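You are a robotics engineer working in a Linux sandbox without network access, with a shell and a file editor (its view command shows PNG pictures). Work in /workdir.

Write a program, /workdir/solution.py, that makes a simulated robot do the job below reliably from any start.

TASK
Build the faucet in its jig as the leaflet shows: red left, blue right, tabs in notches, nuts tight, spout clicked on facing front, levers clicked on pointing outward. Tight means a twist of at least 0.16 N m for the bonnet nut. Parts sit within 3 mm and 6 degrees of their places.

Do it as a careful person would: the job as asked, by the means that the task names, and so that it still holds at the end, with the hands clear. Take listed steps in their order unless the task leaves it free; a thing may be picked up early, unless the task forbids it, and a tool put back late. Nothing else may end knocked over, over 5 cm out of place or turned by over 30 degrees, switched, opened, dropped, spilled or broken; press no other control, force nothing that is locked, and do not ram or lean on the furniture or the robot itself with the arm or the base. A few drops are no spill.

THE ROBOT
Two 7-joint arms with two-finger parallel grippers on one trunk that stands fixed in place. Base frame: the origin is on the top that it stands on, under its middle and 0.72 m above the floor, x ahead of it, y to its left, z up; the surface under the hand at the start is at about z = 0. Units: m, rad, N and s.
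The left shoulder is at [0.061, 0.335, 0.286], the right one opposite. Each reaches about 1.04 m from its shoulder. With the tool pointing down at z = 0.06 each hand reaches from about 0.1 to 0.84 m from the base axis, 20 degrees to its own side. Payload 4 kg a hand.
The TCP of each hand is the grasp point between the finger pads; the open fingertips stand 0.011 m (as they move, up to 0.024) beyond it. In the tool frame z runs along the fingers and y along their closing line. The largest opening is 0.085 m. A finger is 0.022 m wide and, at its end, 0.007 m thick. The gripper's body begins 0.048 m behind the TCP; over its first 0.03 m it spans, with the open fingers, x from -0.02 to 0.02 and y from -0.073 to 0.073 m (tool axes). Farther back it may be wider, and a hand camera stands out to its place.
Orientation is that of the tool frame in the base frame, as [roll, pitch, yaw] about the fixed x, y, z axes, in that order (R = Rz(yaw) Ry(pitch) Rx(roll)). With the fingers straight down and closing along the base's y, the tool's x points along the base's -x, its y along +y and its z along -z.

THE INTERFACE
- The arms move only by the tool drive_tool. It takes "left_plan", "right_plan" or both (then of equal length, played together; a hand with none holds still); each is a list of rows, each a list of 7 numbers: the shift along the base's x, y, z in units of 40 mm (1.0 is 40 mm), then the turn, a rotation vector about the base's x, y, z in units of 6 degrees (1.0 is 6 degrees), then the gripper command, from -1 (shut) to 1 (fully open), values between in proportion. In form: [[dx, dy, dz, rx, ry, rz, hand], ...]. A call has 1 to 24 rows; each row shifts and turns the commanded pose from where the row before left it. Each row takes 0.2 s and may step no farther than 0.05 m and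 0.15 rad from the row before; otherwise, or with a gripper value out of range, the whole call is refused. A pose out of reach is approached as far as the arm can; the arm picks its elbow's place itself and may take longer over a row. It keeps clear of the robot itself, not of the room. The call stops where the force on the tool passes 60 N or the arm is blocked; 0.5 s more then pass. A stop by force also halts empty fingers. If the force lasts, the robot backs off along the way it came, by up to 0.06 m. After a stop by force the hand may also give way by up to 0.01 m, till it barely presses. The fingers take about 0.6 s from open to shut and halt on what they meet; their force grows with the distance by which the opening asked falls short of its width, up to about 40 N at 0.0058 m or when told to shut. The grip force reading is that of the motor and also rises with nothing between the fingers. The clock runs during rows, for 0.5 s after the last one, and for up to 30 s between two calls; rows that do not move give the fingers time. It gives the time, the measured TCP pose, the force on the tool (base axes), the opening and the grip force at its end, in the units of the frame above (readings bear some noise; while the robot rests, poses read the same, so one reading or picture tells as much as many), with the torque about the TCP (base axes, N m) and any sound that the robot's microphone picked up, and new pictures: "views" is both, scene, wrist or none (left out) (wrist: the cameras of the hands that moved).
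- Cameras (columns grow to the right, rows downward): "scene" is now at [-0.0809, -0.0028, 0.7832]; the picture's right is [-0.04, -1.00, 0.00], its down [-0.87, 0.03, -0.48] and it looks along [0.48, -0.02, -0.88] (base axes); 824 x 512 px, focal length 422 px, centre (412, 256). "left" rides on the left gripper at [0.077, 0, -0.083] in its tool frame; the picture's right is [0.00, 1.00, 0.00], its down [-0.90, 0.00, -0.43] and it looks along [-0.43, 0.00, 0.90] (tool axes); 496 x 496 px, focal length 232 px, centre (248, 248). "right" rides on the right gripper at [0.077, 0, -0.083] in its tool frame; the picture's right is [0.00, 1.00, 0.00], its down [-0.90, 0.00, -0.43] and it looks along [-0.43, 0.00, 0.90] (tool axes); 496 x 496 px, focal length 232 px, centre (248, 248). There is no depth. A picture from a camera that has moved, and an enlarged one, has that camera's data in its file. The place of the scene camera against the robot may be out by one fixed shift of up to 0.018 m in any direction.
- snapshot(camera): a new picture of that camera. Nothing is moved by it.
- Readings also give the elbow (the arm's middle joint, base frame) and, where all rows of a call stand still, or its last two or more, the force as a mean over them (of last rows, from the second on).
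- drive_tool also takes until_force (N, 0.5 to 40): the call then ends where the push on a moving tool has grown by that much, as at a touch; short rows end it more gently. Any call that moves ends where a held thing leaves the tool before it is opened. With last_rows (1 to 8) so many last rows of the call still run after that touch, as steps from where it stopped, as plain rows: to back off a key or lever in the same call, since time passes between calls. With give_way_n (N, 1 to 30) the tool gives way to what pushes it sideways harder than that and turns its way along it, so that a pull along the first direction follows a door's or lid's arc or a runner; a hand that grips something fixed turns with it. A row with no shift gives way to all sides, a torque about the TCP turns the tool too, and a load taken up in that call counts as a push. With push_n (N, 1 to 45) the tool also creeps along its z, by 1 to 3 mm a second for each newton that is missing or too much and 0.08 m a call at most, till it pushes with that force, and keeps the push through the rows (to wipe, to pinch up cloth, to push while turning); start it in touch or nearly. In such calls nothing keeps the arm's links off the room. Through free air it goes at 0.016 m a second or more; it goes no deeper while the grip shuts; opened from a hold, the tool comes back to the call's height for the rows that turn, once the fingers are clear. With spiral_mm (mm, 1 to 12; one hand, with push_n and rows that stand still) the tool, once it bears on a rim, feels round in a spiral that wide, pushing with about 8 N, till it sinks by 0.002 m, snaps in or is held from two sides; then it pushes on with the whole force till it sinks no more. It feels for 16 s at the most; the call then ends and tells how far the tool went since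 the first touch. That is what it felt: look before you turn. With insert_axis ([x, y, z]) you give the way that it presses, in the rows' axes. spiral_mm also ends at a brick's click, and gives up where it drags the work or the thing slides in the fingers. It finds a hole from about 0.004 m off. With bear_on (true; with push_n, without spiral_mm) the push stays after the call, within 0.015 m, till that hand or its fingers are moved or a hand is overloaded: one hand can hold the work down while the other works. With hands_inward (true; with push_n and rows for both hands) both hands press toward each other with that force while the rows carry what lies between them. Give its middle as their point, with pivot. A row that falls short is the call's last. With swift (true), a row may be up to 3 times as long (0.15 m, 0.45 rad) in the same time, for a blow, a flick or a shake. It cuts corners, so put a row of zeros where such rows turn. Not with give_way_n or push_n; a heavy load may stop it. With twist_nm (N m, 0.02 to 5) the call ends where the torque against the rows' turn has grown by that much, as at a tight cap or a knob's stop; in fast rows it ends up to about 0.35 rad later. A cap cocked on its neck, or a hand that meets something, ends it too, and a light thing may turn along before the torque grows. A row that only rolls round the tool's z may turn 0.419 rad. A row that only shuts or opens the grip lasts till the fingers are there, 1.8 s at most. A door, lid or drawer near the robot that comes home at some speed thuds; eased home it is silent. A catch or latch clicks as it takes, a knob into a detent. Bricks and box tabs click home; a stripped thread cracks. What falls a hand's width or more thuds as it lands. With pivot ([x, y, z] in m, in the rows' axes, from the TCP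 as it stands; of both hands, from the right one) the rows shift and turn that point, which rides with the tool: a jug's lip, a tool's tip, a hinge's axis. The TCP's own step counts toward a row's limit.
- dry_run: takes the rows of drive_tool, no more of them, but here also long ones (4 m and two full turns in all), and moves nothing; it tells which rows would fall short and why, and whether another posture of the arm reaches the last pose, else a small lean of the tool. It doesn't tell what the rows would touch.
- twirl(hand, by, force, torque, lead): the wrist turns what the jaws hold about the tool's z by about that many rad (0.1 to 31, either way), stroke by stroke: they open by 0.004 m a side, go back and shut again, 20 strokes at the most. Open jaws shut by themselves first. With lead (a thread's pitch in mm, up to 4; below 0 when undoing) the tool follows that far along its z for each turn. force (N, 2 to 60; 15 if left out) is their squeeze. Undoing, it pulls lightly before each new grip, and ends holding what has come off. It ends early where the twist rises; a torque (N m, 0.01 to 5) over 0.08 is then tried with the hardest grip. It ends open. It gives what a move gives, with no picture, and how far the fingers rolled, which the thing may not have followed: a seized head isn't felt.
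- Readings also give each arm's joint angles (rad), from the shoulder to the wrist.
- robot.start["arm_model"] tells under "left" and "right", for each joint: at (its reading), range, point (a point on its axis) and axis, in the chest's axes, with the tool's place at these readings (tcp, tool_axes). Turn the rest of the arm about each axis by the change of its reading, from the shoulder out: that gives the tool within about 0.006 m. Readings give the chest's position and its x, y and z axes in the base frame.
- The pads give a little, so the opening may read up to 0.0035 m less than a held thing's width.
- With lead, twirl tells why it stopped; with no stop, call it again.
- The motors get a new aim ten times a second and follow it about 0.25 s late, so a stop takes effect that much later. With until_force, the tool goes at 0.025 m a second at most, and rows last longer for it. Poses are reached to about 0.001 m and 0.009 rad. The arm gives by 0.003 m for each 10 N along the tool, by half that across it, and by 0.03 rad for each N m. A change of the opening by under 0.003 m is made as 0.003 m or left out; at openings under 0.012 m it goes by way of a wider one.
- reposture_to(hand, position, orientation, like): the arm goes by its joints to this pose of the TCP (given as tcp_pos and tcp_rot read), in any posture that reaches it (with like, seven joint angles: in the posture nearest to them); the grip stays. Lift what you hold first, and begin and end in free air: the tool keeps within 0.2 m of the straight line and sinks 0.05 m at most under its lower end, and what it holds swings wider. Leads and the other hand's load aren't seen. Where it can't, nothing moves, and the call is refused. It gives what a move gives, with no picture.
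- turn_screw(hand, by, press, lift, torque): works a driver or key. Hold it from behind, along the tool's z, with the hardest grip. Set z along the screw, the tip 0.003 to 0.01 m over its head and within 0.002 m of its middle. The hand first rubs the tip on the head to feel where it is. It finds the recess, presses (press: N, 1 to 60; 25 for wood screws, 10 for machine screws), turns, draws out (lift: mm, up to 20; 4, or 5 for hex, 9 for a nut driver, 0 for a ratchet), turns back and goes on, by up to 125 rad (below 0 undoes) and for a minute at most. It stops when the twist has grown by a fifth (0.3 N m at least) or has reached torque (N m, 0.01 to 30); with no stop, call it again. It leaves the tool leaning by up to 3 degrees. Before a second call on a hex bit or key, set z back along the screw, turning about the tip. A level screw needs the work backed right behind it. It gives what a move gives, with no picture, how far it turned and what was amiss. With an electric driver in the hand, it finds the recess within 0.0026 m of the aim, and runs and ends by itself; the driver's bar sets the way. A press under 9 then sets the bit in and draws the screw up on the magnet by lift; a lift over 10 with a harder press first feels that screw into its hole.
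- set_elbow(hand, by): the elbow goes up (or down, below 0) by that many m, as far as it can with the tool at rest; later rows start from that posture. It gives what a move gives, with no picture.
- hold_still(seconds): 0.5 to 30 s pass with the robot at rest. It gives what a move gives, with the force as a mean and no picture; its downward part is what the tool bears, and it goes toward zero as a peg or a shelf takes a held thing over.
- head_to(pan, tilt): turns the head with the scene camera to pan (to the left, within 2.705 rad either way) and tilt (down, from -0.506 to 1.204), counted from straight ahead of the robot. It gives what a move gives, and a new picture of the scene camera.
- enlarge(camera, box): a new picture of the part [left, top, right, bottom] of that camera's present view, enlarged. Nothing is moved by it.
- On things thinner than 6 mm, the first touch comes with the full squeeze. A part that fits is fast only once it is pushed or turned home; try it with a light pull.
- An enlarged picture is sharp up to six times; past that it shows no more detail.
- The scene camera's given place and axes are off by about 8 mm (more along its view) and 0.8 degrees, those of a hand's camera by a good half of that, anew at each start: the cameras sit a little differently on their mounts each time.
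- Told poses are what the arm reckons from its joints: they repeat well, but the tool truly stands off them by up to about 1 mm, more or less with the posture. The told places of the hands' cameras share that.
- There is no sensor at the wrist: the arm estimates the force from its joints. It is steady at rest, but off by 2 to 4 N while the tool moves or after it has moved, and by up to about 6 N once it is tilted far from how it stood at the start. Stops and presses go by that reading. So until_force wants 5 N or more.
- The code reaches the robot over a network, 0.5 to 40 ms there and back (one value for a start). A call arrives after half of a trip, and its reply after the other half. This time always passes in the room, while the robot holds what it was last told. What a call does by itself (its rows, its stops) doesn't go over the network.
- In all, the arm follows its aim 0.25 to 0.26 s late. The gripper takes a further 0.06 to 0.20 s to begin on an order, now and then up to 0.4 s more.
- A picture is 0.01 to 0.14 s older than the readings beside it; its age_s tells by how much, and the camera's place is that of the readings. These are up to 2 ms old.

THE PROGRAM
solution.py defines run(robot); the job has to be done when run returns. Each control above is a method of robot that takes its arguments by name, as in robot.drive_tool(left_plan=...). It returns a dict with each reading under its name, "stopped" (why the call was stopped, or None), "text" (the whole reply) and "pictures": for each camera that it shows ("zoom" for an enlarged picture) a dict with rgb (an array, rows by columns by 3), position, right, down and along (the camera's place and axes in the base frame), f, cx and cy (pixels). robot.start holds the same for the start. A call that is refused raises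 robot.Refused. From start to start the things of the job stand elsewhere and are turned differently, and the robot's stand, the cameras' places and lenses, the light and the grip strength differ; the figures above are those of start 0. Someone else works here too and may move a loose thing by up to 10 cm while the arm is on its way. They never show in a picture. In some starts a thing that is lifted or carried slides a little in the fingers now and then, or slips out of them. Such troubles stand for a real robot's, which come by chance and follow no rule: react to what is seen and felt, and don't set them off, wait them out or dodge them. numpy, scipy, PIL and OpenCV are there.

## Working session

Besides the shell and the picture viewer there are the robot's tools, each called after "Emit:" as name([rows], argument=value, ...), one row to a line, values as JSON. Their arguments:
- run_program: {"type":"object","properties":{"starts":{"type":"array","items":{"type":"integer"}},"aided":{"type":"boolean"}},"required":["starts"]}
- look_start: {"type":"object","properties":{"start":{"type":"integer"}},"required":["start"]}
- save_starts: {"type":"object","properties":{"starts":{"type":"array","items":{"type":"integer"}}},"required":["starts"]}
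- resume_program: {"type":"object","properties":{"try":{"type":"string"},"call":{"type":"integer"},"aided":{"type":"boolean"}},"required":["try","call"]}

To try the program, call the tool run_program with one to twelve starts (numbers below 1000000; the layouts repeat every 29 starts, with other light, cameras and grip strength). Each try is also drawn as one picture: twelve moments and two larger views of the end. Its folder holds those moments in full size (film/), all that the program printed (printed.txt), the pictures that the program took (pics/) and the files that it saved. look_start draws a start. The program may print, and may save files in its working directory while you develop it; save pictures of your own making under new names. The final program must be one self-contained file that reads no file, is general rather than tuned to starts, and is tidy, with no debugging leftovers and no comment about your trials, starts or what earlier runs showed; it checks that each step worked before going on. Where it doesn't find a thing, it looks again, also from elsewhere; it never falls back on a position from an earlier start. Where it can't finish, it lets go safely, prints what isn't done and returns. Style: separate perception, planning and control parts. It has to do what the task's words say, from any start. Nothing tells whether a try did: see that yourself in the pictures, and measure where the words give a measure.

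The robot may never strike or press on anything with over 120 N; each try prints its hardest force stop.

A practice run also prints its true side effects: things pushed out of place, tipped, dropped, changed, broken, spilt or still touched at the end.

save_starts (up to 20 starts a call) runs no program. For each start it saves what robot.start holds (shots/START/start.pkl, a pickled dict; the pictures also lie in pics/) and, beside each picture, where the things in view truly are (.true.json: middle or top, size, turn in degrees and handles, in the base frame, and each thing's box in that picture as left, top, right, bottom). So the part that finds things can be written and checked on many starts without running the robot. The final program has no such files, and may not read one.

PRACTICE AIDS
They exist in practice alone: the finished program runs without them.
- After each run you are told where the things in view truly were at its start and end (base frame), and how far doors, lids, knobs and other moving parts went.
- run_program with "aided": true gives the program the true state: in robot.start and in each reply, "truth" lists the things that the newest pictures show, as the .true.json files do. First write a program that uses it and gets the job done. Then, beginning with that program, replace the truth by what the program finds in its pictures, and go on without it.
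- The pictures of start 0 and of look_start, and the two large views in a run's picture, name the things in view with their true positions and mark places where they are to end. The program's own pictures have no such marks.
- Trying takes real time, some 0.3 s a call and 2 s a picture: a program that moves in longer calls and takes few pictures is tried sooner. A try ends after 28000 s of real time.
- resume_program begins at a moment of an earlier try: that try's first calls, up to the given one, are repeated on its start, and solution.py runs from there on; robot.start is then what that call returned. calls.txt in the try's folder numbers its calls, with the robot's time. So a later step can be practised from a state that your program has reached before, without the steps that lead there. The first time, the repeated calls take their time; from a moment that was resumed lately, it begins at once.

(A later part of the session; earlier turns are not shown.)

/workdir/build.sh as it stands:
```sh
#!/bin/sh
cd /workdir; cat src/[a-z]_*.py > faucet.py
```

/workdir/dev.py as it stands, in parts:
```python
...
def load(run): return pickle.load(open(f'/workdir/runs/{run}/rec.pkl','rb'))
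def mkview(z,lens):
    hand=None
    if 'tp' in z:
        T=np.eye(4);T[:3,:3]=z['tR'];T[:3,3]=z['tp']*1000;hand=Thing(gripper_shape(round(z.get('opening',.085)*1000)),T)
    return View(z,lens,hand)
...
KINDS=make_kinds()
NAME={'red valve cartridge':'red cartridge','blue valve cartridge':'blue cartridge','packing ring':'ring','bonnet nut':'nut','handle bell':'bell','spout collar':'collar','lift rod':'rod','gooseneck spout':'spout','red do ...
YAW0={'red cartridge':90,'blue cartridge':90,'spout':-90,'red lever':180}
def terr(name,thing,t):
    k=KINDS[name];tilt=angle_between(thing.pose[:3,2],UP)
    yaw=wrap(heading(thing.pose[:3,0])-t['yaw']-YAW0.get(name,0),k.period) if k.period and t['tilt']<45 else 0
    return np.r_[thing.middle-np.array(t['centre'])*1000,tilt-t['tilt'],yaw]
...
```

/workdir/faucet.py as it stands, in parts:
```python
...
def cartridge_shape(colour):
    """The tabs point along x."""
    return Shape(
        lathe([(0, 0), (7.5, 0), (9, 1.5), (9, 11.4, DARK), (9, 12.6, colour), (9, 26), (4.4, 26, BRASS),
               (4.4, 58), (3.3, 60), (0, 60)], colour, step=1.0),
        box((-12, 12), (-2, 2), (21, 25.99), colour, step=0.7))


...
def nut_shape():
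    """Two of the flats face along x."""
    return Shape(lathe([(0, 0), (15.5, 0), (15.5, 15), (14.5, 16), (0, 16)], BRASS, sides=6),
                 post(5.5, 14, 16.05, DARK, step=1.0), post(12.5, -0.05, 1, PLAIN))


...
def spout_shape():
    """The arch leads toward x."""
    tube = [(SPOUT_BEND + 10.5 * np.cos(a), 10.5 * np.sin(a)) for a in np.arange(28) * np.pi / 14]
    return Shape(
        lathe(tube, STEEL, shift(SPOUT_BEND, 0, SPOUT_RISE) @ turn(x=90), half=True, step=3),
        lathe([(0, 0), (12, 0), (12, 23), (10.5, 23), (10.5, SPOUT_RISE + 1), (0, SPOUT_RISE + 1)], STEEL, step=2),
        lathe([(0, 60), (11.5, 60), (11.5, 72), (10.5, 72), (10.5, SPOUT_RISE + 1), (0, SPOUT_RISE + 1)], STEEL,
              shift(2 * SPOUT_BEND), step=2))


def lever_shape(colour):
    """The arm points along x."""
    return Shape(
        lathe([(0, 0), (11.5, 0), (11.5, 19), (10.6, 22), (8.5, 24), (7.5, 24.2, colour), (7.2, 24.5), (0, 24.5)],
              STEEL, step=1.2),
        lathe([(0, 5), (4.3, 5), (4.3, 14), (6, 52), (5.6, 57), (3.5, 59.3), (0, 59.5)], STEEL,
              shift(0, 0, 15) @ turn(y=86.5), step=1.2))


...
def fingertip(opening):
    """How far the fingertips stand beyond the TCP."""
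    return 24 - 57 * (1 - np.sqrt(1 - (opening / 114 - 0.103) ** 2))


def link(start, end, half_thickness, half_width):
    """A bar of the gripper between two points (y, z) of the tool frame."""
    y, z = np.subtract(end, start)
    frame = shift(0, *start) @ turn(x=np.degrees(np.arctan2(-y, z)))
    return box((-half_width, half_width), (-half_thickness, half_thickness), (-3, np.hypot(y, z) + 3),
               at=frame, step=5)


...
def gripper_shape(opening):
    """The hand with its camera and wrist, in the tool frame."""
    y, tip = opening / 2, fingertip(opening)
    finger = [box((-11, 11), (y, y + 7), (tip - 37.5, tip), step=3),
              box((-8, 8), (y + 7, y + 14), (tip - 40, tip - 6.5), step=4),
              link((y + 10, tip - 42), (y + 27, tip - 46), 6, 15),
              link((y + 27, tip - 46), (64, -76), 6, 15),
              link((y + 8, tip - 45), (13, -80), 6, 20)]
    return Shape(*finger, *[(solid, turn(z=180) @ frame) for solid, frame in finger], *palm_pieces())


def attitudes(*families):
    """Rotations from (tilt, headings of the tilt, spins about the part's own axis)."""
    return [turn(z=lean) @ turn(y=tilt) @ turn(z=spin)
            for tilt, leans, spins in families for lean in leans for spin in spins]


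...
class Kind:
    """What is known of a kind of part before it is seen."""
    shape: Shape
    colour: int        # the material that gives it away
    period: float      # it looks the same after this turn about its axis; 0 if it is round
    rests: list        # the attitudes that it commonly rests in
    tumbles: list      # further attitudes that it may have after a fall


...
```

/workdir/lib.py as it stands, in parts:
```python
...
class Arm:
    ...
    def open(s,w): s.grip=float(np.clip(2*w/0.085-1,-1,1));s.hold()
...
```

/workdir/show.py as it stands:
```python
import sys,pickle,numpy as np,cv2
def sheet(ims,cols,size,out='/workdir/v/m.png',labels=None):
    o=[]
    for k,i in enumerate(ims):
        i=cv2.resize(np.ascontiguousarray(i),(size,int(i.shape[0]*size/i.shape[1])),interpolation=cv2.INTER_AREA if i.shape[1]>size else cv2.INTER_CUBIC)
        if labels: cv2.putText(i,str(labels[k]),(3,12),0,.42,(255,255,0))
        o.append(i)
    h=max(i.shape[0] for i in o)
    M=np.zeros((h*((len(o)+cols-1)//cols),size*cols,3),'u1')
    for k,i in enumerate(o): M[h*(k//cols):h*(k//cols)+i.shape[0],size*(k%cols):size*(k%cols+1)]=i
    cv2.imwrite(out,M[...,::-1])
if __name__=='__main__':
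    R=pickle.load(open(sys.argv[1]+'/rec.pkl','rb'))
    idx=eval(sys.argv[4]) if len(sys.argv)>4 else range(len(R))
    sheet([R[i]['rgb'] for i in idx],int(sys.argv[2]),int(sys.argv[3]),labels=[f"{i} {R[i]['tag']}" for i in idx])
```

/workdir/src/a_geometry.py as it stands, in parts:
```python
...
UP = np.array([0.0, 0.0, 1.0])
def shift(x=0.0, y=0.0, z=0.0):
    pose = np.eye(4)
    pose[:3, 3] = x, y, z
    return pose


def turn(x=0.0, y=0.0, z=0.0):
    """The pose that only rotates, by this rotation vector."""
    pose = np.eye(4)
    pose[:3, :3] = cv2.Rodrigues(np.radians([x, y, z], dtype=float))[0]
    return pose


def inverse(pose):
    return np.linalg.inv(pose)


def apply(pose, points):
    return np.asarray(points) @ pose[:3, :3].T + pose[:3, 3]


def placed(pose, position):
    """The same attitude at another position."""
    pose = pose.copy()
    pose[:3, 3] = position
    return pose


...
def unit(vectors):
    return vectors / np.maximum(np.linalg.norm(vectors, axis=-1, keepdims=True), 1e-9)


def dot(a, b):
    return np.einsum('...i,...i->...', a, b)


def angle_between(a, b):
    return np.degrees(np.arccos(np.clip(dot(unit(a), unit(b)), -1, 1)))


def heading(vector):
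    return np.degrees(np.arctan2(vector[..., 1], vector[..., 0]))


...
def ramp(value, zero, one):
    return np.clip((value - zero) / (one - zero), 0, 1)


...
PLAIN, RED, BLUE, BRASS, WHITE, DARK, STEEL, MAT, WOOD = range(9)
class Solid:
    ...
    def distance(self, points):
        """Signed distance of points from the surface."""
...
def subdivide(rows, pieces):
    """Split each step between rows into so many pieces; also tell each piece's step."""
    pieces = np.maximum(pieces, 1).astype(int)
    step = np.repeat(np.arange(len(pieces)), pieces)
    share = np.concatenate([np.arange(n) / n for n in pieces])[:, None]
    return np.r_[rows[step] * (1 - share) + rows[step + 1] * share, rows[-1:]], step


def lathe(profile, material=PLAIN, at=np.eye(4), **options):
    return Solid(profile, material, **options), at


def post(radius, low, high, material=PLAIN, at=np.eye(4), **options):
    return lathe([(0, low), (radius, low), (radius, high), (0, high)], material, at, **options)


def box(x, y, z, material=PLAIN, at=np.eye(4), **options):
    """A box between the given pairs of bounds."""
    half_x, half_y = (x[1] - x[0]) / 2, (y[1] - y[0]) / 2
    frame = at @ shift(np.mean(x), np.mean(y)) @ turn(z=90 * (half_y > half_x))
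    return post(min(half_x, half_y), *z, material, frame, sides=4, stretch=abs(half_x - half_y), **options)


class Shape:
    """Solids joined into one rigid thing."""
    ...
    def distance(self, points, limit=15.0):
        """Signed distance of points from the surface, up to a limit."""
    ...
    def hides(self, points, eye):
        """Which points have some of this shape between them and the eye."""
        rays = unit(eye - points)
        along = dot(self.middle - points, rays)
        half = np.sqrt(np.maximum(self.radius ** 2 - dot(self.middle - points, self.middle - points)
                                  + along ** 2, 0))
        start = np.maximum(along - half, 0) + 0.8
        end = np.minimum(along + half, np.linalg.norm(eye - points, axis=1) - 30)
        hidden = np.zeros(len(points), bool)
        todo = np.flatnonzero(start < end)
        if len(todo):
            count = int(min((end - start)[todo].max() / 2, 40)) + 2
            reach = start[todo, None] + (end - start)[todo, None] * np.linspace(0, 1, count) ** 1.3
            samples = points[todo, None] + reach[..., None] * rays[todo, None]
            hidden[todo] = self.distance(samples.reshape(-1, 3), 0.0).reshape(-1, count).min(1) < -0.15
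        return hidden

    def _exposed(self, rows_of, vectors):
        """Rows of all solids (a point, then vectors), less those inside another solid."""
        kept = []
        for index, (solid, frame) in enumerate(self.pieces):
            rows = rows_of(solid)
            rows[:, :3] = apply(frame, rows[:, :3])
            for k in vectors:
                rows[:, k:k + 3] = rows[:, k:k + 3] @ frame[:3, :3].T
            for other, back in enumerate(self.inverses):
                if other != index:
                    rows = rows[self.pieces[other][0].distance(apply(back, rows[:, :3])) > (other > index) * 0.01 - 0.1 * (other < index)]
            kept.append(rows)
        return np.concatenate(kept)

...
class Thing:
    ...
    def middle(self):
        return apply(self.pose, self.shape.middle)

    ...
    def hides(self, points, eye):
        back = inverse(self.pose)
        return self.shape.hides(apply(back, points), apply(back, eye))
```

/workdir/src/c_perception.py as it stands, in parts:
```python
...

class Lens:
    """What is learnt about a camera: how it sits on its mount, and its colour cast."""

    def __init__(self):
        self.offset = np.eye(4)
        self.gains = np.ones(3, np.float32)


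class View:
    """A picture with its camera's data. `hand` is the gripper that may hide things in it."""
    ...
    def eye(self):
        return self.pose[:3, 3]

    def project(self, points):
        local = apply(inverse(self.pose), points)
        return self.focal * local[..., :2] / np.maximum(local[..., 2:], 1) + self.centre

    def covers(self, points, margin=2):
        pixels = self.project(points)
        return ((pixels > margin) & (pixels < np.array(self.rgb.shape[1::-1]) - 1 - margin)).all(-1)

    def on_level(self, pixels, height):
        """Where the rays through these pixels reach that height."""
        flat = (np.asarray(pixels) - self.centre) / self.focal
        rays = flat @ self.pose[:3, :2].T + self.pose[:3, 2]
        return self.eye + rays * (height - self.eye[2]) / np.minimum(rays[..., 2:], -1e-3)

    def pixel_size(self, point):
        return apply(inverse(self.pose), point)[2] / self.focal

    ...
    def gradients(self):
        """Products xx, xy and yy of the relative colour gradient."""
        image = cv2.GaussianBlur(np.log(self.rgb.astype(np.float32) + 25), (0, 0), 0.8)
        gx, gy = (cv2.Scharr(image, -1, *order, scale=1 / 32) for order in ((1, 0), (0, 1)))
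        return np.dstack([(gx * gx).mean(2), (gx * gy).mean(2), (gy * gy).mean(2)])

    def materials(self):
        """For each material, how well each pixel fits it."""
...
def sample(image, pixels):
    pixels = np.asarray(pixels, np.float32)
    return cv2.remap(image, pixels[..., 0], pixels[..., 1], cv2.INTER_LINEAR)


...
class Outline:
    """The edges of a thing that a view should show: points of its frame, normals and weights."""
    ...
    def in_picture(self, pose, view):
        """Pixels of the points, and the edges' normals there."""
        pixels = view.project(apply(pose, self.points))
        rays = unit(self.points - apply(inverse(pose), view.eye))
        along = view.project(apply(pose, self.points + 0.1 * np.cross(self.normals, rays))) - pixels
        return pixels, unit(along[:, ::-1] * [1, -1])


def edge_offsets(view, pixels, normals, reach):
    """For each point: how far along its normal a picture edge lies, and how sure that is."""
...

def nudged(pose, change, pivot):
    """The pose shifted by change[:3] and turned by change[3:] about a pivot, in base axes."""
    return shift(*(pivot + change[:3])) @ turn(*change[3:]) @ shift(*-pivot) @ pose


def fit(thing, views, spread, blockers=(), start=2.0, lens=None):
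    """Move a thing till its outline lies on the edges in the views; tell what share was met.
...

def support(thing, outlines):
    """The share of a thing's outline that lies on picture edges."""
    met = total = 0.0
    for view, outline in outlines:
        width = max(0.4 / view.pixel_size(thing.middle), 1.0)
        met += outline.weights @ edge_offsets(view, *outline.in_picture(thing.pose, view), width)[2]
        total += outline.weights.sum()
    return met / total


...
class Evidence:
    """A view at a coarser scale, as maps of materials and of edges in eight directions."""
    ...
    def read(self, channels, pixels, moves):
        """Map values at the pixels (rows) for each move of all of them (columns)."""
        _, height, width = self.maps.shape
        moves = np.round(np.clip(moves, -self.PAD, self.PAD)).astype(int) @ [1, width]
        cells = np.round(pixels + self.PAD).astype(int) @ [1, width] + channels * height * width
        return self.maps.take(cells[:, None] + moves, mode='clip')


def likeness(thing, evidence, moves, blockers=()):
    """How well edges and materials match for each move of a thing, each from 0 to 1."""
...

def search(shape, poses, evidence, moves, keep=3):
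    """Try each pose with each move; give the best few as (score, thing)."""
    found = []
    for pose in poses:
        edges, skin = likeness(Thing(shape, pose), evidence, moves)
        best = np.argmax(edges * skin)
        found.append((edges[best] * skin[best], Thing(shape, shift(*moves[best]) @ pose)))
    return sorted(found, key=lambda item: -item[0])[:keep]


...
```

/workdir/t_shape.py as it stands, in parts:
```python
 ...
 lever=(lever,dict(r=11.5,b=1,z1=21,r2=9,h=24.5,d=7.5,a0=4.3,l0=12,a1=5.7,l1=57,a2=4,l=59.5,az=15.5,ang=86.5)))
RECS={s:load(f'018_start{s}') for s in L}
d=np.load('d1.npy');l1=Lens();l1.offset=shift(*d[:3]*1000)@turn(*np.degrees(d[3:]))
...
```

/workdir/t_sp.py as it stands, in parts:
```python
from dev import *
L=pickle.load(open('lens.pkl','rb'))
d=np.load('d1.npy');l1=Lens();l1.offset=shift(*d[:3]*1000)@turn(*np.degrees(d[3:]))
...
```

View /workdir/v/m.png

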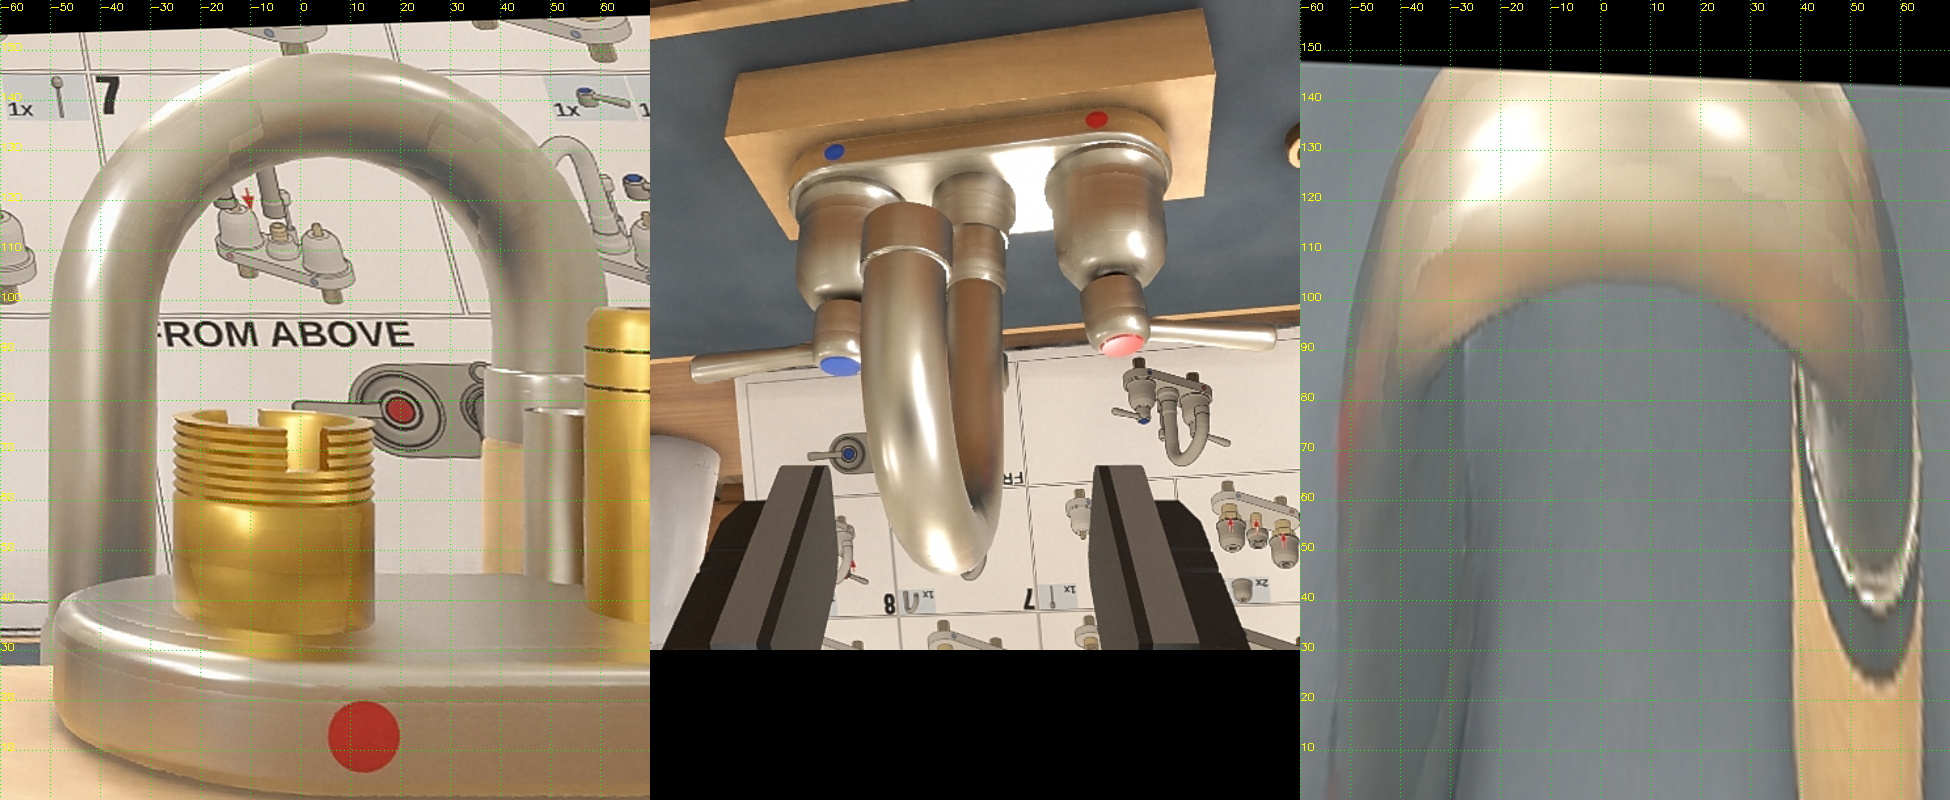

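```bash
cd /workdir; grep -rh "commanded pose" runs/*/printed.txt | cut -c1-260 | sort | uniq | head -5; grep -rhoE "(heard: [a-z ]+|stopped[^']{0,120})" runs/*/printed.txt | sort | uniq -c | head -20; head -5 runs/018_start0/calls.txt; python - <<'E'
import pickle
s=pickle.load(open('/workdir/shots/0/start.pkl','rb'));print(s['text'][:200]);print({k:v for k,v in s['pictures']['left'].items() if k!='rgb'})
E
cat > src/b_shapes.py <<'E'


# ======================================================================================
# The kit and the robot's hand. A part's frame has z up its axis and its origin at its foot.
# ======================================================================================

MAT_TOP = 12.0
BOARD_HALF = np.array([320.0, 135.0])
JIG = shift(0, -70)                      # the body's frame in the board's; the front is toward -y
HOLDERS = dict(rod=shift(-220, 45, MAT_TOP), spout=shift(-40, 50, MAT_TOP))
SEAT_X, GUIDE_Y, DECK_TOP = 51.0, 23.0, 64.0


def cartridge_shape(colour):
    """The tabs point along x."""
    return Shape(
        lathe([(0, 0), (7.4, 0), (9, 1.6), (9, 13.3, DARK), (9, 14.4, colour), (9, 26.1), (4.35, 26.1, BRASS),
               (4.35, 58), (3.4, 60), (0, 60)], colour, step=1.0),
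        box((-11.8, 11.8), (-1.8, 1.8), (21.1, 26.09), colour, step=0.7))


def ring_shape():
    return Shape(lathe([(5.2, 0), (11.65, 0), (11.65, 3.9), (5.2, 3.9)], WHITE, step=1.0))


def nut_shape():
    """Two of the flats face along x."""
    return Shape(lathe([(0, 13), (11, 13), (11, 0), (14.3, 0), (15.5, 1.2), (15.5, 15), (14.2, 16), (0, 16)],
                       BRASS, sides=6),
                 post(5.55, 14, 16.05, DARK, step=1.0))


def bell_shape():
    return Shape(lathe([(0, 40), (18, 36), (21.5, 0), (23.6, 0), (23.6, 3.3), (21.8, 6.3), (21.1, 29), (19.5, 36.7),
                        (15, 43), (10.7, 46), (6.2, 46, DARK), (0, 46)], STEEL))


def collar_shape():
    return Shape(lathe([(0, 0), (9.1, 0, STEEL), (17.1, 0), (17, 9), (14.3, 13.8), (13.5, 22), (9.1, 22, PLAIN),
                        (9.1, 0.3, DARK), (0, 0.3)], DARK, step=1.2))


def rod_shape():
    return Shape(lathe([(0, 0), (2.2, 0), (2.2, 58.2), (6.8, 63), (6.8, 74), (4.5, 78), (0, 78)], STEEL, step=1.2))


def spout_shape():
    """The arch leads toward x."""
    bend, rise, tube = 45, 82, 10.4
    circle = [(bend + tube * np.cos(a), tube * np.sin(a)) for a in np.arange(28) * np.pi / 14]
    riser = [(tube, rise + 1), (0, rise + 1)]
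    return Shape(
        lathe(circle, STEEL, shift(bend, 0, rise) @ turn(x=90), half=True, step=3),
        lathe([(0, 20), (8.6, 20), (8.6, 0), (12, 0), (12, 22), (tube, 23), *riser], STEEL, step=2),
        lathe([(0, 60), (11.7, 60), (11.7, 73), (tube, 74), *riser], STEEL, shift(2 * bend), step=2))


def lever_shape(colour):
    """The arm points along x."""
    return Shape(
        lathe([(0, 12), (4.5, 12), (4.5, 0), (9.8, 0), (11.3, 1.5), (11.3, 21.3), (9.6, 23.5), (7.65, 23.6, colour),
               (7.6, 24), (0, 24)], STEEL, step=1.2),
        lathe([(0, 8), (3.6, 8), (3.6, 12), (5.7, 57), (4, 59.5), (0, 59.5)], STEEL,
              shift(0, 0, 16) @ turn(y=86.5), step=1.2))


def body_shape():
    """Its frame lies on the table under the spigot."""
    seat = [(9.9, 63), (12.4, 63), (12.4, 90), (9.9, 90)]
    return Shape(
        lathe([(0, 53), (28, 53), (28, 61), (27, 63.2), (25, DECK_TOP), (0, DECK_TOP)], STEEL,
              stretch=SEAT_X, step=2.5),
        lathe(seat, BRASS, shift(-SEAT_X)), lathe(seat, BRASS, shift(SEAT_X)),
        lathe([(4.7, 63), (8.4, 63), (8.4, 102), (7, 104), (4.7, 104)], BRASS, step=1.2),
        lathe([(2.6, 63), (5, 63), (5, 88), (3.7, 88, DARK), (2.6, 85)], STEEL, shift(0, GUIDE_Y), step=1.2))


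def board_shape():
    """Its frame lies on the table under its middle."""
    half = BOARD_HALF[1]
    return Shape(lathe([(0, 0), (half, 0), (half, MAT_TOP), (half - 8, MAT_TOP, MAT), (0, MAT_TOP)], WOOD,
                       sides=4, stretch=BOARD_HALF[0] - half, step=6))


def fixtures_shape():
    """The jig, holders and rests on the board."""
    pieces = [box((-91, 91), (-35, 35), (11, 52), WOOD, JIG, step=4),
              lathe([(3, -1), (8, -1), (8, 22), (3, 22)], WOOD, HOLDERS['rod'], step=2),
              post(11.5, -1, 59.5, WOOD, HOLDERS['spout'] @ shift(90), step=2)]
    for y in (-90, -25):
        pieces += [lathe([(9.7, 11), (13.5, 11), (13.5, 21), (9.7, 21)], WOOD, shift(-150, y), step=2),
                   lathe([(0, 11), (7.5, 11), (7.5, 20), (4, 20), (4, 26.5), (0, 26.5)], WOOD, shift(-210, y))]
    for x in (225, 285):
        pieces += [post(3.7, 11, 22, WOOD, shift(x, -85)),
                   box((x - 8, x + 8), (-39, -27), (11, 24), WOOD, step=2)]
    return Shape(*pieces)


def leaflet_shape():
    """The room behind the board in which the leaflet leans."""
    return Shape(box((-340, 340), (0, 40), (-10, 340), at=shift(0, 146) @ turn(x=-35.7), step=40))


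def trunk_shape():
    return Shape(post(47, 0, 55, step=10), box((-50, 100), (-25, 25), (72, 115), step=15),
                 box((-120, 45), (-25, 25), (50, 800), step=40),
                 *[post(50, 0, 330, at=shift(60, y), step=30) for y in (-330, 330)])


def fingertip(opening):
    """How far the fingertips stand beyond the TCP."""
    return 24 - 57 * (1 - np.sqrt(1 - (opening / 114 - 0.103) ** 2))


def link(start, end, half_width):
    """A bar of the gripper between two points (y, z) of the tool frame."""
    y, z = np.subtract(end, start)
    frame = shift(0, *start) @ turn(x=np.degrees(np.arctan2(-y, z)))
    return box((-half_width, half_width), (-6, 6), (-3, np.hypot(y, z) + 3), at=frame, step=6)


@functools.cache
def palm_pieces():
    return (box((-20, 20), (-25, 25), (-100, -48), step=7), box((-20, 20), (-72, 72), (-92, -68), step=9),
            post(38, -140, -98, step=12), post(48, -370, -140, step=20),
            box((-52, -30), (-15, 15), (-120, -83), step=8), box((65, 99), (-15, 15), (-115, -83), step=8),
            box((35, 80), (-50, 50), (-175, -133), step=12))


@functools.cache
def gripper_shape(opening):
    """The hand with its camera and wrist, in the tool frame."""
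    y, tip = opening / 2, fingertip(opening)
    finger = [box((-11, 11), (y, y + 7), (tip - 37.5, tip), step=3),
              box((-8, 8), (y + 7, y + 14), (tip - 40, tip - 6.5), step=4),
              link((y + 10, tip - 42), (y + 27, tip - 46), 15),
              link((y + 27, tip - 46), (64, -76), 15),
              link((y + 8, tip - 45), (13, -80), 20)]
    return Shape(*finger, *[(solid, turn(z=180) @ frame) for solid, frame in finger], *palm_pieces())


def around(count, span=360):
    return np.arange(count) * span / count


def attitudes(*families):
    """Rotations from (tilt, headings of the tilt, spins about the part's own axis)."""
    return [turn(z=lean) @ turn(y=tilt) @ turn(z=spin)
            for tilt, leans, spins in families for lean in leans for spin in spins]


@dataclass
class Waist:
    """The length of a part's axis by which the fingers can take it."""
    low: float
    high: float
    width: float
    tip: float             # where on the axis the fingertips should end
    spins: tuple = ()      # the turns of the hand about the axis that suit; any, if there are none
    pitch: float = 20      # how far the hand may lean from the axis when it mounts the part


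@dataclass(eq=False)
class Kind:
    """What is known of a kind of part before it is seen."""
    name: str
    shape: Shape
    colour: int            # the material that gives it away
    waist: Waist
    rests: list            # the attitudes that it commonly rests in
    tumbles: list          # further attitudes that it may have after a fall


def make_kinds():
    upright, inverted = (0, [0], [0]), (180, [0], [0])
    kinds = [
        Kind('ring', ring_shape(), WHITE, Waist(0, 4, 23.2, -0.5, pitch=10),
             attitudes(upright), attitudes((25, around(8), [0]), (50, around(12), [0]))),
        Kind('nut', nut_shape(), BRASS, Waist(1, 15, 31, 4, tuple(around(6) + 30), pitch=0),
             attitudes((0, [0], around(5, 60))),
             attitudes((22, around(8), around(3, 60)), (90, around(18), [0]), (180, [0], around(5, 60)))),
        Kind('bell', bell_shape(), STEEL, Waist(7, 29, 43.4, 13),
             attitudes(upright, (12, around(6), [0]), (22, around(12), [0])),
             attitudes((40, around(12), [0]), (94, around(24), [0]), inverted)),
        Kind('collar', collar_shape(), STEEL, Waist(0, 9, 34, 2.5),
             attitudes(upright, (17, around(6), [0]), (32, around(12), [0])),
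             attitudes((90, around(24), [0]), inverted)),
        Kind('rod', rod_shape(), STEEL, Waist(63, 74, 13.6, 60, pitch=60),
             attitudes(upright), attitudes((86, around(48), [0]))),
        Kind('spout', spout_shape(), STEEL, Waist(40, 82, 20.8, 68, (0, 180, 90, -90), pitch=60),
             attitudes((0, [0], around(48))), attitudes((90, around(48), [90, -90])))]
    for name, colour in (('red', RED), ('blue', BLUE)):
        kinds += [
            Kind(name + ' cartridge', cartridge_shape(colour), colour, Waist(28, 58, 8.8, 34),
                 attitudes((0, [0], around(12, 180)), (90, around(30), [55, 90, 125])),
                 attitudes((15, around(8), around(4, 180)), (75, around(24), [90]), (105, around(24), [90]))),
            Kind(name + ' lever', lever_shape(colour), colour, Waist(2, 21, 22.8, 5, (180, 0, 90, -90)),
                 attitudes((0, around(36), [0]), (15, around(36), [0]), (28, around(36), [0])),
                 attitudes((90, around(36), [85, -85]), (180, around(36), [0])))]
    return {kind.name: kind for kind in kinds}


class Part(Thing):
    def __init__(self, kind, pose):
        super().__init__(kind.shape, pose)
        self.kind = kind
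        self.fast = False      # it has clicked on, or has been screwed tight


class World:
    """Where the things stand, as last seen."""

    def __init__(self):
        self.board, self.fixtures, self.leaflet, self.body, self.trunk = (
            Thing(shape(), np.eye(4)) for shape in (board_shape, fixtures_shape, leaflet_shape, body_shape, trunk_shape))
        self.loose, self.mounted = [], []
        self.put_board(np.eye(4))

    def put_board(self, pose, with_body=True):
        self.board.pose = self.fixtures.pose = self.leaflet.pose = pose
        if with_body:
            self.body.pose = pose @ JIG

    def put_body(self, pose):
        change = pose @ inverse(self.body.pose)
        for thing in [self.body, *self.mounted]:
            thing.pose = change @ thing.pose

    def things(self, but=None):
        """All that stands on the table or the board."""
        return [thing for thing in [self.fixtures, self.body, self.leaflet, self.trunk, *self.mounted, *self.loose]
                if thing is not but]

    def floor(self, points):
        """The height of the table or the board under these points."""
        local = apply(inverse(self.board.pose), points)
        return MAT_TOP * (np.abs(local[..., :2]) < BOARD_HALF + 1).all(-1)

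    def resting(self, shape, attitude, place):
        """The pose of a shape in that attitude with its middle over a place, and standing on the floor."""
        pose = placed(attitude, np.r_[place[:2], 0] - attitude[:3, :3] @ shape.middle)
        points = apply(pose, shape.points)
        return shift(z=np.max(self.floor(points) - points[:, 2])) @ pose
E
python - <<'E'
p='/workdir/src/a_geometry.py';s=open(p).read()
s=s.replace(".min(1) < -0.15",".min(1) < -0.3")
s=s.replace('''                if other != index:
                    rows = rows[self.pieces[other][0].distance(apply(back, rows[:, :3])) > (other > index) * 0.01 - 0.1 * (other < index)]
''','''                if other != index:
                    depth = self.pieces[other][0].distance(apply(back, rows[:, :3]))
                    rows = rows[depth > (0.01 if other > index else -0.1)]
''')
s+='''

def joined(*things):
    """Things as one rigid thing, in the frame of the first."""
    pose = things[0].pose
    return Thing(Shape(*[(solid, inverse(pose) @ thing.pose @ frame)
                         for thing in things for solid, frame in thing.shape.pieces]), pose)


def lean(pose):
    """How far a frame's z axis is from straight up."""
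    return angle_between(pose[:3, 2], UP)


def levelled(pose):
    """The pose turned about its origin till its z axis is straight up."""
    return placed(turn(*unit(np.cross(pose[:3, 2], UP)) * lean(pose)) @ pose, pose[:3, 3])
'''
open(p,'w').write(s)
p='/workdir/src/c_perception.py';s=open(p).read()
a=s.index("def nudged");b=s.index("def support")
s=s[:a]+'''def fit(thing, views, spread, blockers=(), start=2.0, axes=np.eye(4), lens=None):
    """Move a thing till its outline lies on the edges in the views; tell what share was met.

    spread gives the prior's widths for three shifts and three turns along the given axes, and
    start how far off the outline may be. With a lens, its offset on the mount is fitted too.
    The size is left a little free, so that a blurred edge is not taken for a change of depth.
    """
    pivot = placed(axes, thing.middle)
    local, first_offset = inverse(pivot) @ thing.pose, lens.offset if lens else None
    widths = np.r_[spread, 0.15, [5, 5, 5, 0.7, 0.7, 0.7] if lens else []]
    change = np.zeros(len(widths))

    def put(values):
        size = np.diag([1 + values[6] / thing.shape.radius] * 3 + [1])
        thing.pose = pivot @ shift(*values[:3]) @ turn(*values[3:6]) @ size @ local
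        if lens:
            lens.offset = first_offset @ shift(*values[7:10]) @ turn(*values[10:])

    for reach in np.geomspace(start, 0.3, 4):
        outlines = [(view, Outline(thing, view, blockers)) for view in views]
        outlines = [(view, outline) for view, outline in outlines if len(outline.points) > 5]
        for _ in range(4 if outlines else 0):
            seen = [outline.in_picture(thing.pose, view) for view, outline in outlines]
            offsets, weights, slopes = [], [], []
            for (view, outline), (pixels, normals) in zip(outlines, seen):
                width = max(reach / view.pixel_size(thing.middle), 1.0)
                offset, sure, _ = edge_offsets(view, pixels, normals, width)
                offsets.append(offset)
                weights.append(sure * outline.weights / 4 / width ** 2)
            for probe in np.eye(len(widths)) * 0.05:
                put(change + probe)
                slopes.append(np.concatenate([
                    dot(view.project(apply(thing.pose, outline.points)) - pixels, normals) / 0.05
                    for (view, outline), (pixels, normals) in zip(outlines, seen)]))
            offsets, weights, slopes = np.concatenate(offsets), np.concatenate(weights), np.array(slopes)
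            change = change + np.linalg.solve(slopes * weights @ slopes.T + np.diag(widths ** -2.0),
                                              slopes @ (weights * offsets) - change / widths ** 2)
            put(change)
    share = support(thing, outlines)
    change[6] = 0
    put(change)
    return share


'''+s[b:]
s=s.replace("met = total = 0.0","met, total = 0.0, 1e-6")
a=s.index("def search(")
s=s[:a]+'''def search(shape, poses, evidence, moves, blockers=()):
    """Try each pose with each move; give the poses' best places as things, best first."""
    found = []
    for pose in poses:
        edges, skin = likeness(Thing(shape, pose), evidence, moves, blockers)
        best = np.argmax(edges * skin)
        found.append((edges[best] * skin[best], Thing(shape, shift(*moves[best]) @ pose)))
    return [thing for _, thing in sorted(found, key=lambda item: -item[0])]


def grid(radius, step, heights=(0,)):
    """Moves that fill a disc, at each of some heights."""
    line = np.arange(-(radius // step), radius // step + 1) * step
    moves = np.array(list(itertools.product(line, line, heights)), float)
    return moves[np.hypot(moves[:, 0], moves[:, 1]) <= radius]


def overlap(first, second):
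    """Whether two things would stand in each other."""
    if np.linalg.norm(first.middle - second.middle) > first.shape.radius + second.shape.radius:
        return False
    return sum(np.sum(a.distance(b.points, 0.0) < -1.2) for a, b in ((first, second), (second, first))) > 14


def quality(thing, views, blockers=()):
    """How well a thing shows in the views just where it is said to be, from 0 to 1."""
    evidence = [Evidence(view, thing.middle, 0.5) for view in views]
    skin = likeness(thing, evidence, np.zeros((1, 3)), blockers)[1][0]
    return skin * support(thing, [(view, Outline(thing, view, blockers)) for view in views])


def locate(kind, views, poses, radius, heights, others, solid=()):
    """The best fit of a kind of part near the poses, as (quality, part).

    The others may hide it; it cannot stand in those that are listed as solid.
    """
    pixel = max(0.6, kind.shape.radius / 50)
    evidence = [Evidence(view, apply(poses[0], kind.shape.middle), pixel) for view in views]
    found = search(kind.shape, poses, evidence, grid(radius, max(1.5 * pixel, radius / 12), heights))
    best = 0.0, None
    for thing in [t for t in found[:8] if not any(overlap(t, other) for other in solid)][:3]:
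        part = Part(kind, thing.pose)
        share = fit(part, views, [3, 3, 3, 6, 6, 10], others, start=2.5 * pixel)
        if lean(part.pose) < 10:
            upright = Part(kind, placed(levelled(part.pose), 0))
            upright.pose[:3, 3] = part.middle - upright.middle
            upright_share = fit(upright, views, [2, 2, 2, 0.05, 0.05, 5], others, start=1.0)
            if upright_share > 0.93 * share:
                part, share = upright, upright_share
        share *= likeness(part, evidence, np.zeros((1, 3)), others)[1][0]
        if share > best[0] and not any(overlap(part, other) for other in solid):
            best = share, part
    return best


def find_board(world, views, radius, yaws, pixel):
    """Search for the board with its jig round its present pose; tell how well it matches."""
    kit = joined(world.board, world.fixtures, world.body)
    evidence = [Evidence(view, kit.middle, pixel) for view in views]
    kit = search(kit.shape, [kit.pose @ turn(z=yaw) for yaw in yaws], evidence, grid(radius, 1.5 * pixel))[0]
    fit(kit, views, [10, 10, 0.01, 0.01, 0.01, 3], start=2 * pixel)
    world.put_board(kit.pose)
    return likeness(kit, evidence, np.zeros((1, 3)))[1][0]


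def balance_colours(world, views):
    """Set the lens's gains so that the mat is grey."""
    spots = apply(world.board.pose, grid(340, 15) + [0, 0, MAT_TOP])
    spots = spots[world.floor(spots) > 0]
    colours = np.concatenate([sample(view.rgb, view.project(spots)[None])[0][view.covers(spots)] for view in views]) + 1.0
    views[0].lens.gains = (1 / np.median(colours / colours.mean(1, keepdims=True), axis=0)).astype(np.float32)


def calibrate(world, close_views, wide_views):
    """Fit the camera's offset on its mount together with the body, then the board; tell how well."""
    lens, body = close_views[0].lens, world.body
    rows, moves = [], []
    for view in close_views:
        found = search(body.shape, [body.pose], [Evidence(view, body.middle, 0.8)], grid(24, 1.2))[0]
        ray = body.middle - view.eye
        rows.append(np.c_[np.eye(2), -np.c_[np.eye(2), -ray[:2] / ray[2]] @ view.pose[:3, :3]])
        moves.append((found.middle - body.middle)[:2])
    rows, moves = np.concatenate(rows), np.concatenate(moves)
    errors = np.linalg.solve(rows.T @ rows + 0.02 * np.eye(5), rows.T @ moves)
    body.pose, lens.offset = shift(*errors[:2]) @ body.pose, lens.offset @ shift(*errors[2:])
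    for start in (3, 1):
        share = fit(body, close_views + wide_views, [3, 3, 0.3, 0.05, 0.05, 2], start=start, lens=lens)
    world.put_board(levelled(placed(body.pose, body.pose[:3, 3] * [1, 1, 0])) @ inverse(JIG), with_body=False)
    board = joined(world.board, world.fixtures)
    fit(board, wide_views, [2, 2, 0.01, 0.01, 0.01, 1.5], [body], start=4)
    world.put_board(board.pose, with_body=False)
    return share


def unexplained(view, world, known):
    """A mask of the pixels that show none of the known things, nor the board's rim."""
    mask = np.ones(view.rgb.shape[:2], np.uint8)
    for thing in [*known, view.hand]:
        for (solid, _), cloud in zip(thing.shape.pieces, thing.shape.clouds):
            pixels = view.project(apply(thing.pose, cloud)).reshape(*solid.grid.shape[:2], 2)
            for piece in [pixels[:, k:k + 5] for k in range(0, pixels.shape[1] - 1, 4)] if solid.half else [pixels]:
                piece = piece.reshape(-1, 2)
                piece = piece[(np.abs(piece - view.centre) < 12 * view.focal).all(1)].astype(np.int32)
                if len(piece) > 2:
                    cv2.fillConvexPoly(mask, cv2.convexHull(piece), 0)
    for inset, height in ((0, 0), (0, MAT_TOP), (8, MAT_TOP)):
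        corners = np.c_[np.array([[1, 1], [1, -1], [-1, -1], [-1, 1], [1, 1]]) * (BOARD_HALF - inset), [height] * 5]
        line = apply(world.board.pose, subdivide(corners, np.full(4, 60))[0])
        for pixel_pair in itertools.pairwise(view.project(line).astype(int).tolist()):
            cv2.line(mask, *pixel_pair, 0, 2)
    return cv2.erode(mask, np.ones((5, 5), np.uint8))


def leads(colour, views, masks, count, level):
    """The places at which the views show most of a colour that no known thing accounts for.

    Steel mirrors what is round it, so for steel any edge counts.
    """
    corners = np.concatenate([view.on_level([[0, 0], [0, 496], [496, 0], [496, 496]], level) for view in views])
    low, high = np.clip([corners.min(0), corners.max(0)], [-200, -450, 0], [950, 450, 0])
    cells = np.dstack([*np.meshgrid(np.arange(low[0], high[0], 1.5), np.arange(low[1], high[1], 1.5))])
    cells = np.dstack([cells, np.full(cells.shape[:2], level)])
    total, seen = np.zeros(cells.shape[:2], np.float32), np.full(cells.shape[:2], 0.3, np.float32)
    for view, mask in zip(views, masks):
        if colour == STEEL:
            signs = ramp(np.sqrt(view.gradients[..., 0] + view.gradients[..., 2]), 0.03, 0.09)
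        else:
            signs = view.materials()[colour]
        total += sample(signs * mask, view.project(cells))
        seen += view.covers(cells)
    strength = cv2.GaussianBlur(total / seen, (0, 0), 7 if colour == STEEL else 4)
    places = []
    while len(places) < count and strength.max() > 0.03:
        place = cells.reshape(-1, 3)[strength.argmax()]
        strength[np.linalg.norm(cells - place, axis=2) < 26] = 0
        places.append(place)
    return places


def best_pair(views, point):
    """Of the views that show a point, the two that show it best and from different sides."""
    def badness(view):
        return np.linalg.norm(view.eye - point) / 300 + (not view.covers(point, 35)) + 2 * view.hand.hides(point[None], view.eye)[0]
    views = sorted([view for view in views if view.covers(point)], key=badness)
    return views[:1] + sorted(views[1:], key=lambda view: badness(view) + max(
        0, 1 - angle_between(view.eye - point, views[0].eye - point) / 20))[:1]


def spot_parts(world, views, wanted, fallen=False):
    """Find the wanted kinds of part in wide views; give those found.

    With `fallen`, they may lie in any attitude, and on the jig too.
    """
    wanted, found = list(wanted), []
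    for colours in ((RED, BLUE, BRASS, WHITE), (STEEL,), (STEEL,)):
        kinds = list(dict.fromkeys(kind for kind in wanted if kind.colour in colours))
        if not kinds:
            continue
        held = [kind for kind in kinds if kind.name in HOLDERS]
        known = world.things() + found
        solid = [world.fixtures, *world.loose, *found]
        masks = [unexplained(view, world, known[2 * fallen:]) for view in views]
        candidates = []
        for colour in {kind.colour for kind in kinds}:
            count = sum(kind.colour == colour for kind in wanted) + 1 + 2 * (colour == STEEL) + 2 * fallen
            for place in leads(colour, views, masks, count, 28):
                pair = best_pair(views, place)
                for kind in kinds:
                    if kind.colour == colour and (fallen or kind not in held) and pair:
                        poses = [world.resting(kind.shape, attitude, place)
                                 for attitude in kind.rests + kind.tumbles * fallen]
                        heights = np.arange(-12, 60 if fallen and world.body.distance(place[None], 60.0)[0] < 60 else 13, 4)
                        candidates.append(locate(kind, pair, poses, 6 + 0.6 * kind.shape.radius, heights, known, solid))
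        for kind in held:
            pose = world.board.pose @ HOLDERS[kind.name]
            pair = best_pair(views, pose[:3, 3] + [0, 0, 60])
            candidates.append(locate(kind, pair, [pose], 3, [0], known) if pair else (0, None))
        for share, part in sorted(candidates, key=lambda item: -item[0]):
            if share > LEAST_QUALITY and part.kind in wanted and not any(overlap(part, other) for other in found):
                part.share = share
                found.append(part)
                wanted.remove(part.kind)
    return found
'''
s=s.replace("class Lens:","LEAST_QUALITY = 0.25     # a fit that scores less is not taken for the part\n\n\nclass Lens:")
open(p,'w').write(s)
E
./build.sh
cat > t_sur.py <<'E'
from dev import *
L=pickle.load(open('lens.pkl','rb'))
WANT=[KINDS[n] for n in ['red cartridge','blue cartridge','ring','ring','nut','nut','bell','bell','collar','rod','spout','red lever','blue lever']]
for s in map(int,sys.argv[1:]):
    R=load(f'018_start{s}');lens=Lens();V=[mkview(z,lens) for z in R[1:8]];t0=time.time()
    w=World();w.put_board(shift(420,0))
    q0=find_board(w,[View(R[0],Lens())],200,around(60),4);p0=w.board.pose
    balance_colours(w,V[:3]);q1=find_board(w,V[:3],45,[-3,0,3],1.5);p1=w.board.pose;q2=calibrate(w,V[3:],V[:3])
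    print(s,np.array([q0,q1,q2]),*[np.r_[p[:2,3],heading(p[:3,0])] for p in (p0,p1,w.board.pose)],lens.offset[:3,3]-L[s][:3,3],round(time.time()-t0,1))
    t0=time.time();F=spot_parts(w,V[:3],WANT);out=[]
    for p in F:
        t=min([t for t in R[0]['truth'] if NAME.get(t['name'])==p.kind.name],key=lambda t:np.linalg.norm(np.array(t['centre'])*1000-p.middle))
        e=terr(p.kind.name,p,t);out.append(f"{p.kind.name} {p.share:.2f}"+(f" {e.round(0)}" if np.abs(e[:3]).max()>3 or np.abs(e[3:]).max()>6 else ''))
    print('  ',len(F),round(time.time()-t0,1),'; '.join(out),flush=True)
E
export OPENBLAS_NUM_THREADS=1; python t_sur.py 0 3 7 10 & python t_sur.py 11 13 19 24; wait
```

```text
['handle b', 'handle b', 'spout co', ('slip', 'bonnet nut', 0, 127.3, 0, [(-10.0), (9.0), (-31.0), (0.0), (-179.0)], 'stopped in row 1 (left hand): the held thing left the tool; the commanded pose is now the measured one', ['stopped in row 1 (left hand): the h
down t 19.8 [368.9  61.4 134.2] rot [ 0.1 -0.1  0.1] F [-1.   0.1 -2.5] T [-0.06, -0.25, -0.01] w 0.0088 gf 42.6 ["stopped in row 6 (left hand): the force on the tool changed by as much as was asked; the commanded pose now lies on the row's line, as far along 
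down t 36.5 [470.9  62.3 131.6] rot [ 0.   0.3 -0.1] F [-1.6  0.6 -4.9] T [-0.11, -0.36, -0.03] w 0.0088 gf 42.7 ["stopped in row 6 (left hand): the force on the tool changed by as much as was asked; the commanded pose now lies on the row's line, as far along 
down t 54.5 [470.9  61.4 125.4] rot [-0.1 -0.   0. ] F [-0.7  0.7 -1.2] T [-0.19, -0.12, 0.07] w 0.0218 gf 42.7 ["stopped in row 6 (left hand): the force on the tool changed by as much as was asked; the commanded pose now lies on the row's line, as far along a
down t 71.0 [368.6  62.2 123.9] rot [-0.1  0.  -0.1] F [ 1.8 -0.8 -0.9] T [-0.03, 0.14, 0.17] w 0.0231 gf 42.8 ["stopped in row 7 (left hand): the force on the tool changed by as much as was asked; the commanded pose now lies on the row's line, as far along as
      3 heard: snap
      4 stopped
      2 stopped in row 1 (left hand): the held thing left the tool; the commanded pose is now the measured one
      1 stopped in row 10 (left hand): the force on the tool changed by as much as was asked; the commanded pose now lies on the row
      3 stopped in row 6 (left hand): the force on the tool changed by as much as was asked; the commanded pose now lies on the row
      1 stopped in row 7 (left hand): the force on the tool changed by as much as was asked; the commanded pose now lies on the row
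      1 stopped: the twist at the wrist rose to the torque asked for
1 3.6 s drive_tool
2 5.3 s drive_tool
3 6.3 s head_to
4 9.6 s drive_tool
5 9.6 s enlarge
time_s: 0.0
left_tcp_pos: [0.3602, 0.1083, 0.3587]
left_tcp_rot: [3.141, 0.0, 3.14]
left_ft_force: [0.0, 0.0, 0.0]
left_wrist_torque: [0.0, 0.0, 0.0]
left_opening: 0.0851
left_grip_force: 0.1
left_joi
{'position': array([0.2841, 0.1098, 0.4416]), 'right': array([ 0.0012,  1.    , -0.0017]), 'down': array([ 9.025e-01, -4.000e-04,  4.307e-01]), 'along': array([ 0.4307, -0.002 , -0.9025]), 'f': 231.9, 'cx': 248.0, 'cy': 248.0, 'age_s': 0.029}
11 [0.57 0.83 0.72] [443.13 -22.81 179.56] [ 416.53  -11.31 -179.93] [419.27  -8.12 179.94] [0.03 0.08 0.14] 1.9
0 [0.65 0.8  0.71] [397.4   7.8   0.2] [380.32   3.74  -0.13] [380.58   7.52  -0.14] [-0.28 -0.23 -0.9 ] 2.0Traceback (most recent call last):
  File "/workdir/t_sur.py", line 13, in <module>
    e=terr(p.kind.name,p,t);out.append(f"{p.kind.name} {p.share:.2f}"+(f" {e.round(0)}" if np.abs(e[:3]).max()>3 or np.abs(e[3:]).max()>6 else ''))
  File "/workdir/dev.py", line 26, in terr
    yaw=wrap(heading(thing.pose[:3,0])-t['yaw']-YAW0.get(name,0),k.period) if k.period and t['tilt']<45 else 0
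                                                                              ^^^^^^^^
AttributeError: 'Kind' object has no attribute 'period'
Traceback (most recent call last):
  File "/workdir/t_sur.py", line 13, in <module>
    e=terr(p.kind.name,p,t);out.append(f"{p.kind.name} {p.share:.2f}"+(f" {e.round(0)}" if np.abs(e[:3]).max()>3 or np.abs(e[3:]).max()>6 else ''))
  File "/workdir/dev.py", line 26, in terr
    yaw=wrap(heading(thing.pose[:3,0])-t['yaw']-YAW0.get(name,0),k.period) if k.period and t['tilt']<45 else 0
                                                                              ^^^^^^^^
AttributeError: 'Kind' object has no attribute 'period'
```

```bash
cd /workdir; python - <<'E'
s=open('dev.py').read()
s=s.replace("k=KINDS[name];tilt","per={'nut':60,'cartridge':180,'lever':360,'spout':360}.get(name.split()[-1]);tilt").replace("k.period","per")
open('dev.py','w').write(s)
E
export OPENBLAS_NUM_THREADS=1; python t_sur.py 0 3 7 10 > /tmp/a & python t_sur.py 11 13 19 24; wait; cat /tmp/a; grep -h "commanded pose now lies" runs/009_start1/printed.txt | head -1 | cut -c100-
```

```text
11 [0.57 0.83 0.72] [443.13 -22.81 179.56] [ 416.53  -11.31 -179.93] [419.27  -8.12 179.94] [0.03 0.08 0.14] 2.0
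   1 1.2 rod 0.67
13 [0.66 0.78 0.68] [419.51   6.99 179.63] [ 419.35   -5.83 -179.96] [418.81  -7.89 179.92] [-0.    0.08  0.13] 2.1
   1 1.2 rod 0.69
19 [0.63 0.81 0.71] [ 421.73   -4.44 -179.74] [422.5   -9.41 179.96] [ 419.7    -8.06 -179.95] [ 0.19 -0.   -0.4 ] 1.9
   1 1.1 rod 0.72
24 [0.66 0.82 0.71] [367.14  -0.89   0.79] [381.07   6.34  -0.02] [379.72   7.83   0.06] [-0.26 -0.06 -0.32] 2.0
   2 1.1 rod 0.71; spout 0.29
0 [0.65 0.8  0.71] [397.4   7.8   0.2] [380.32   3.74  -0.13] [380.58   7.52  -0.14] [-0.28 -0.23 -0.9 ] 2.2
   2 1.2 rod 0.76; spout 0.37
3 [0.61 0.81 0.72] [454.96   3.4  179.91] [ 415.3   -5.7 -179.9] [ 419.83   -8.3  -179.97] [-0.15 -0.05 -0.29] 2.1
   2 1.1 rod 0.74; spout 0.30
7 [0.62 0.8  0.72] [390.01   6.85   0.03] [383.07  13.49  -0.13] [380.65   7.41  -0.14] [-0.08  0.06 -0.03] 1.9
   1 1.2 rod 0.75
10 [0.48 0.78 0.71] [431.72 -35.18 179.33] [ 412.4   -12.56 -179.97] [419.81  -7.66 179.94] [ 0.06  0.05 -0.11] 2.0
   1 1.2 rod 0.67
.0088 gf 42.6 ["stopped in row 6 (left hand): the force on the tool changed by as much as was asked; the commanded pose now lies on the row's line, as far along as the tool got"]
```

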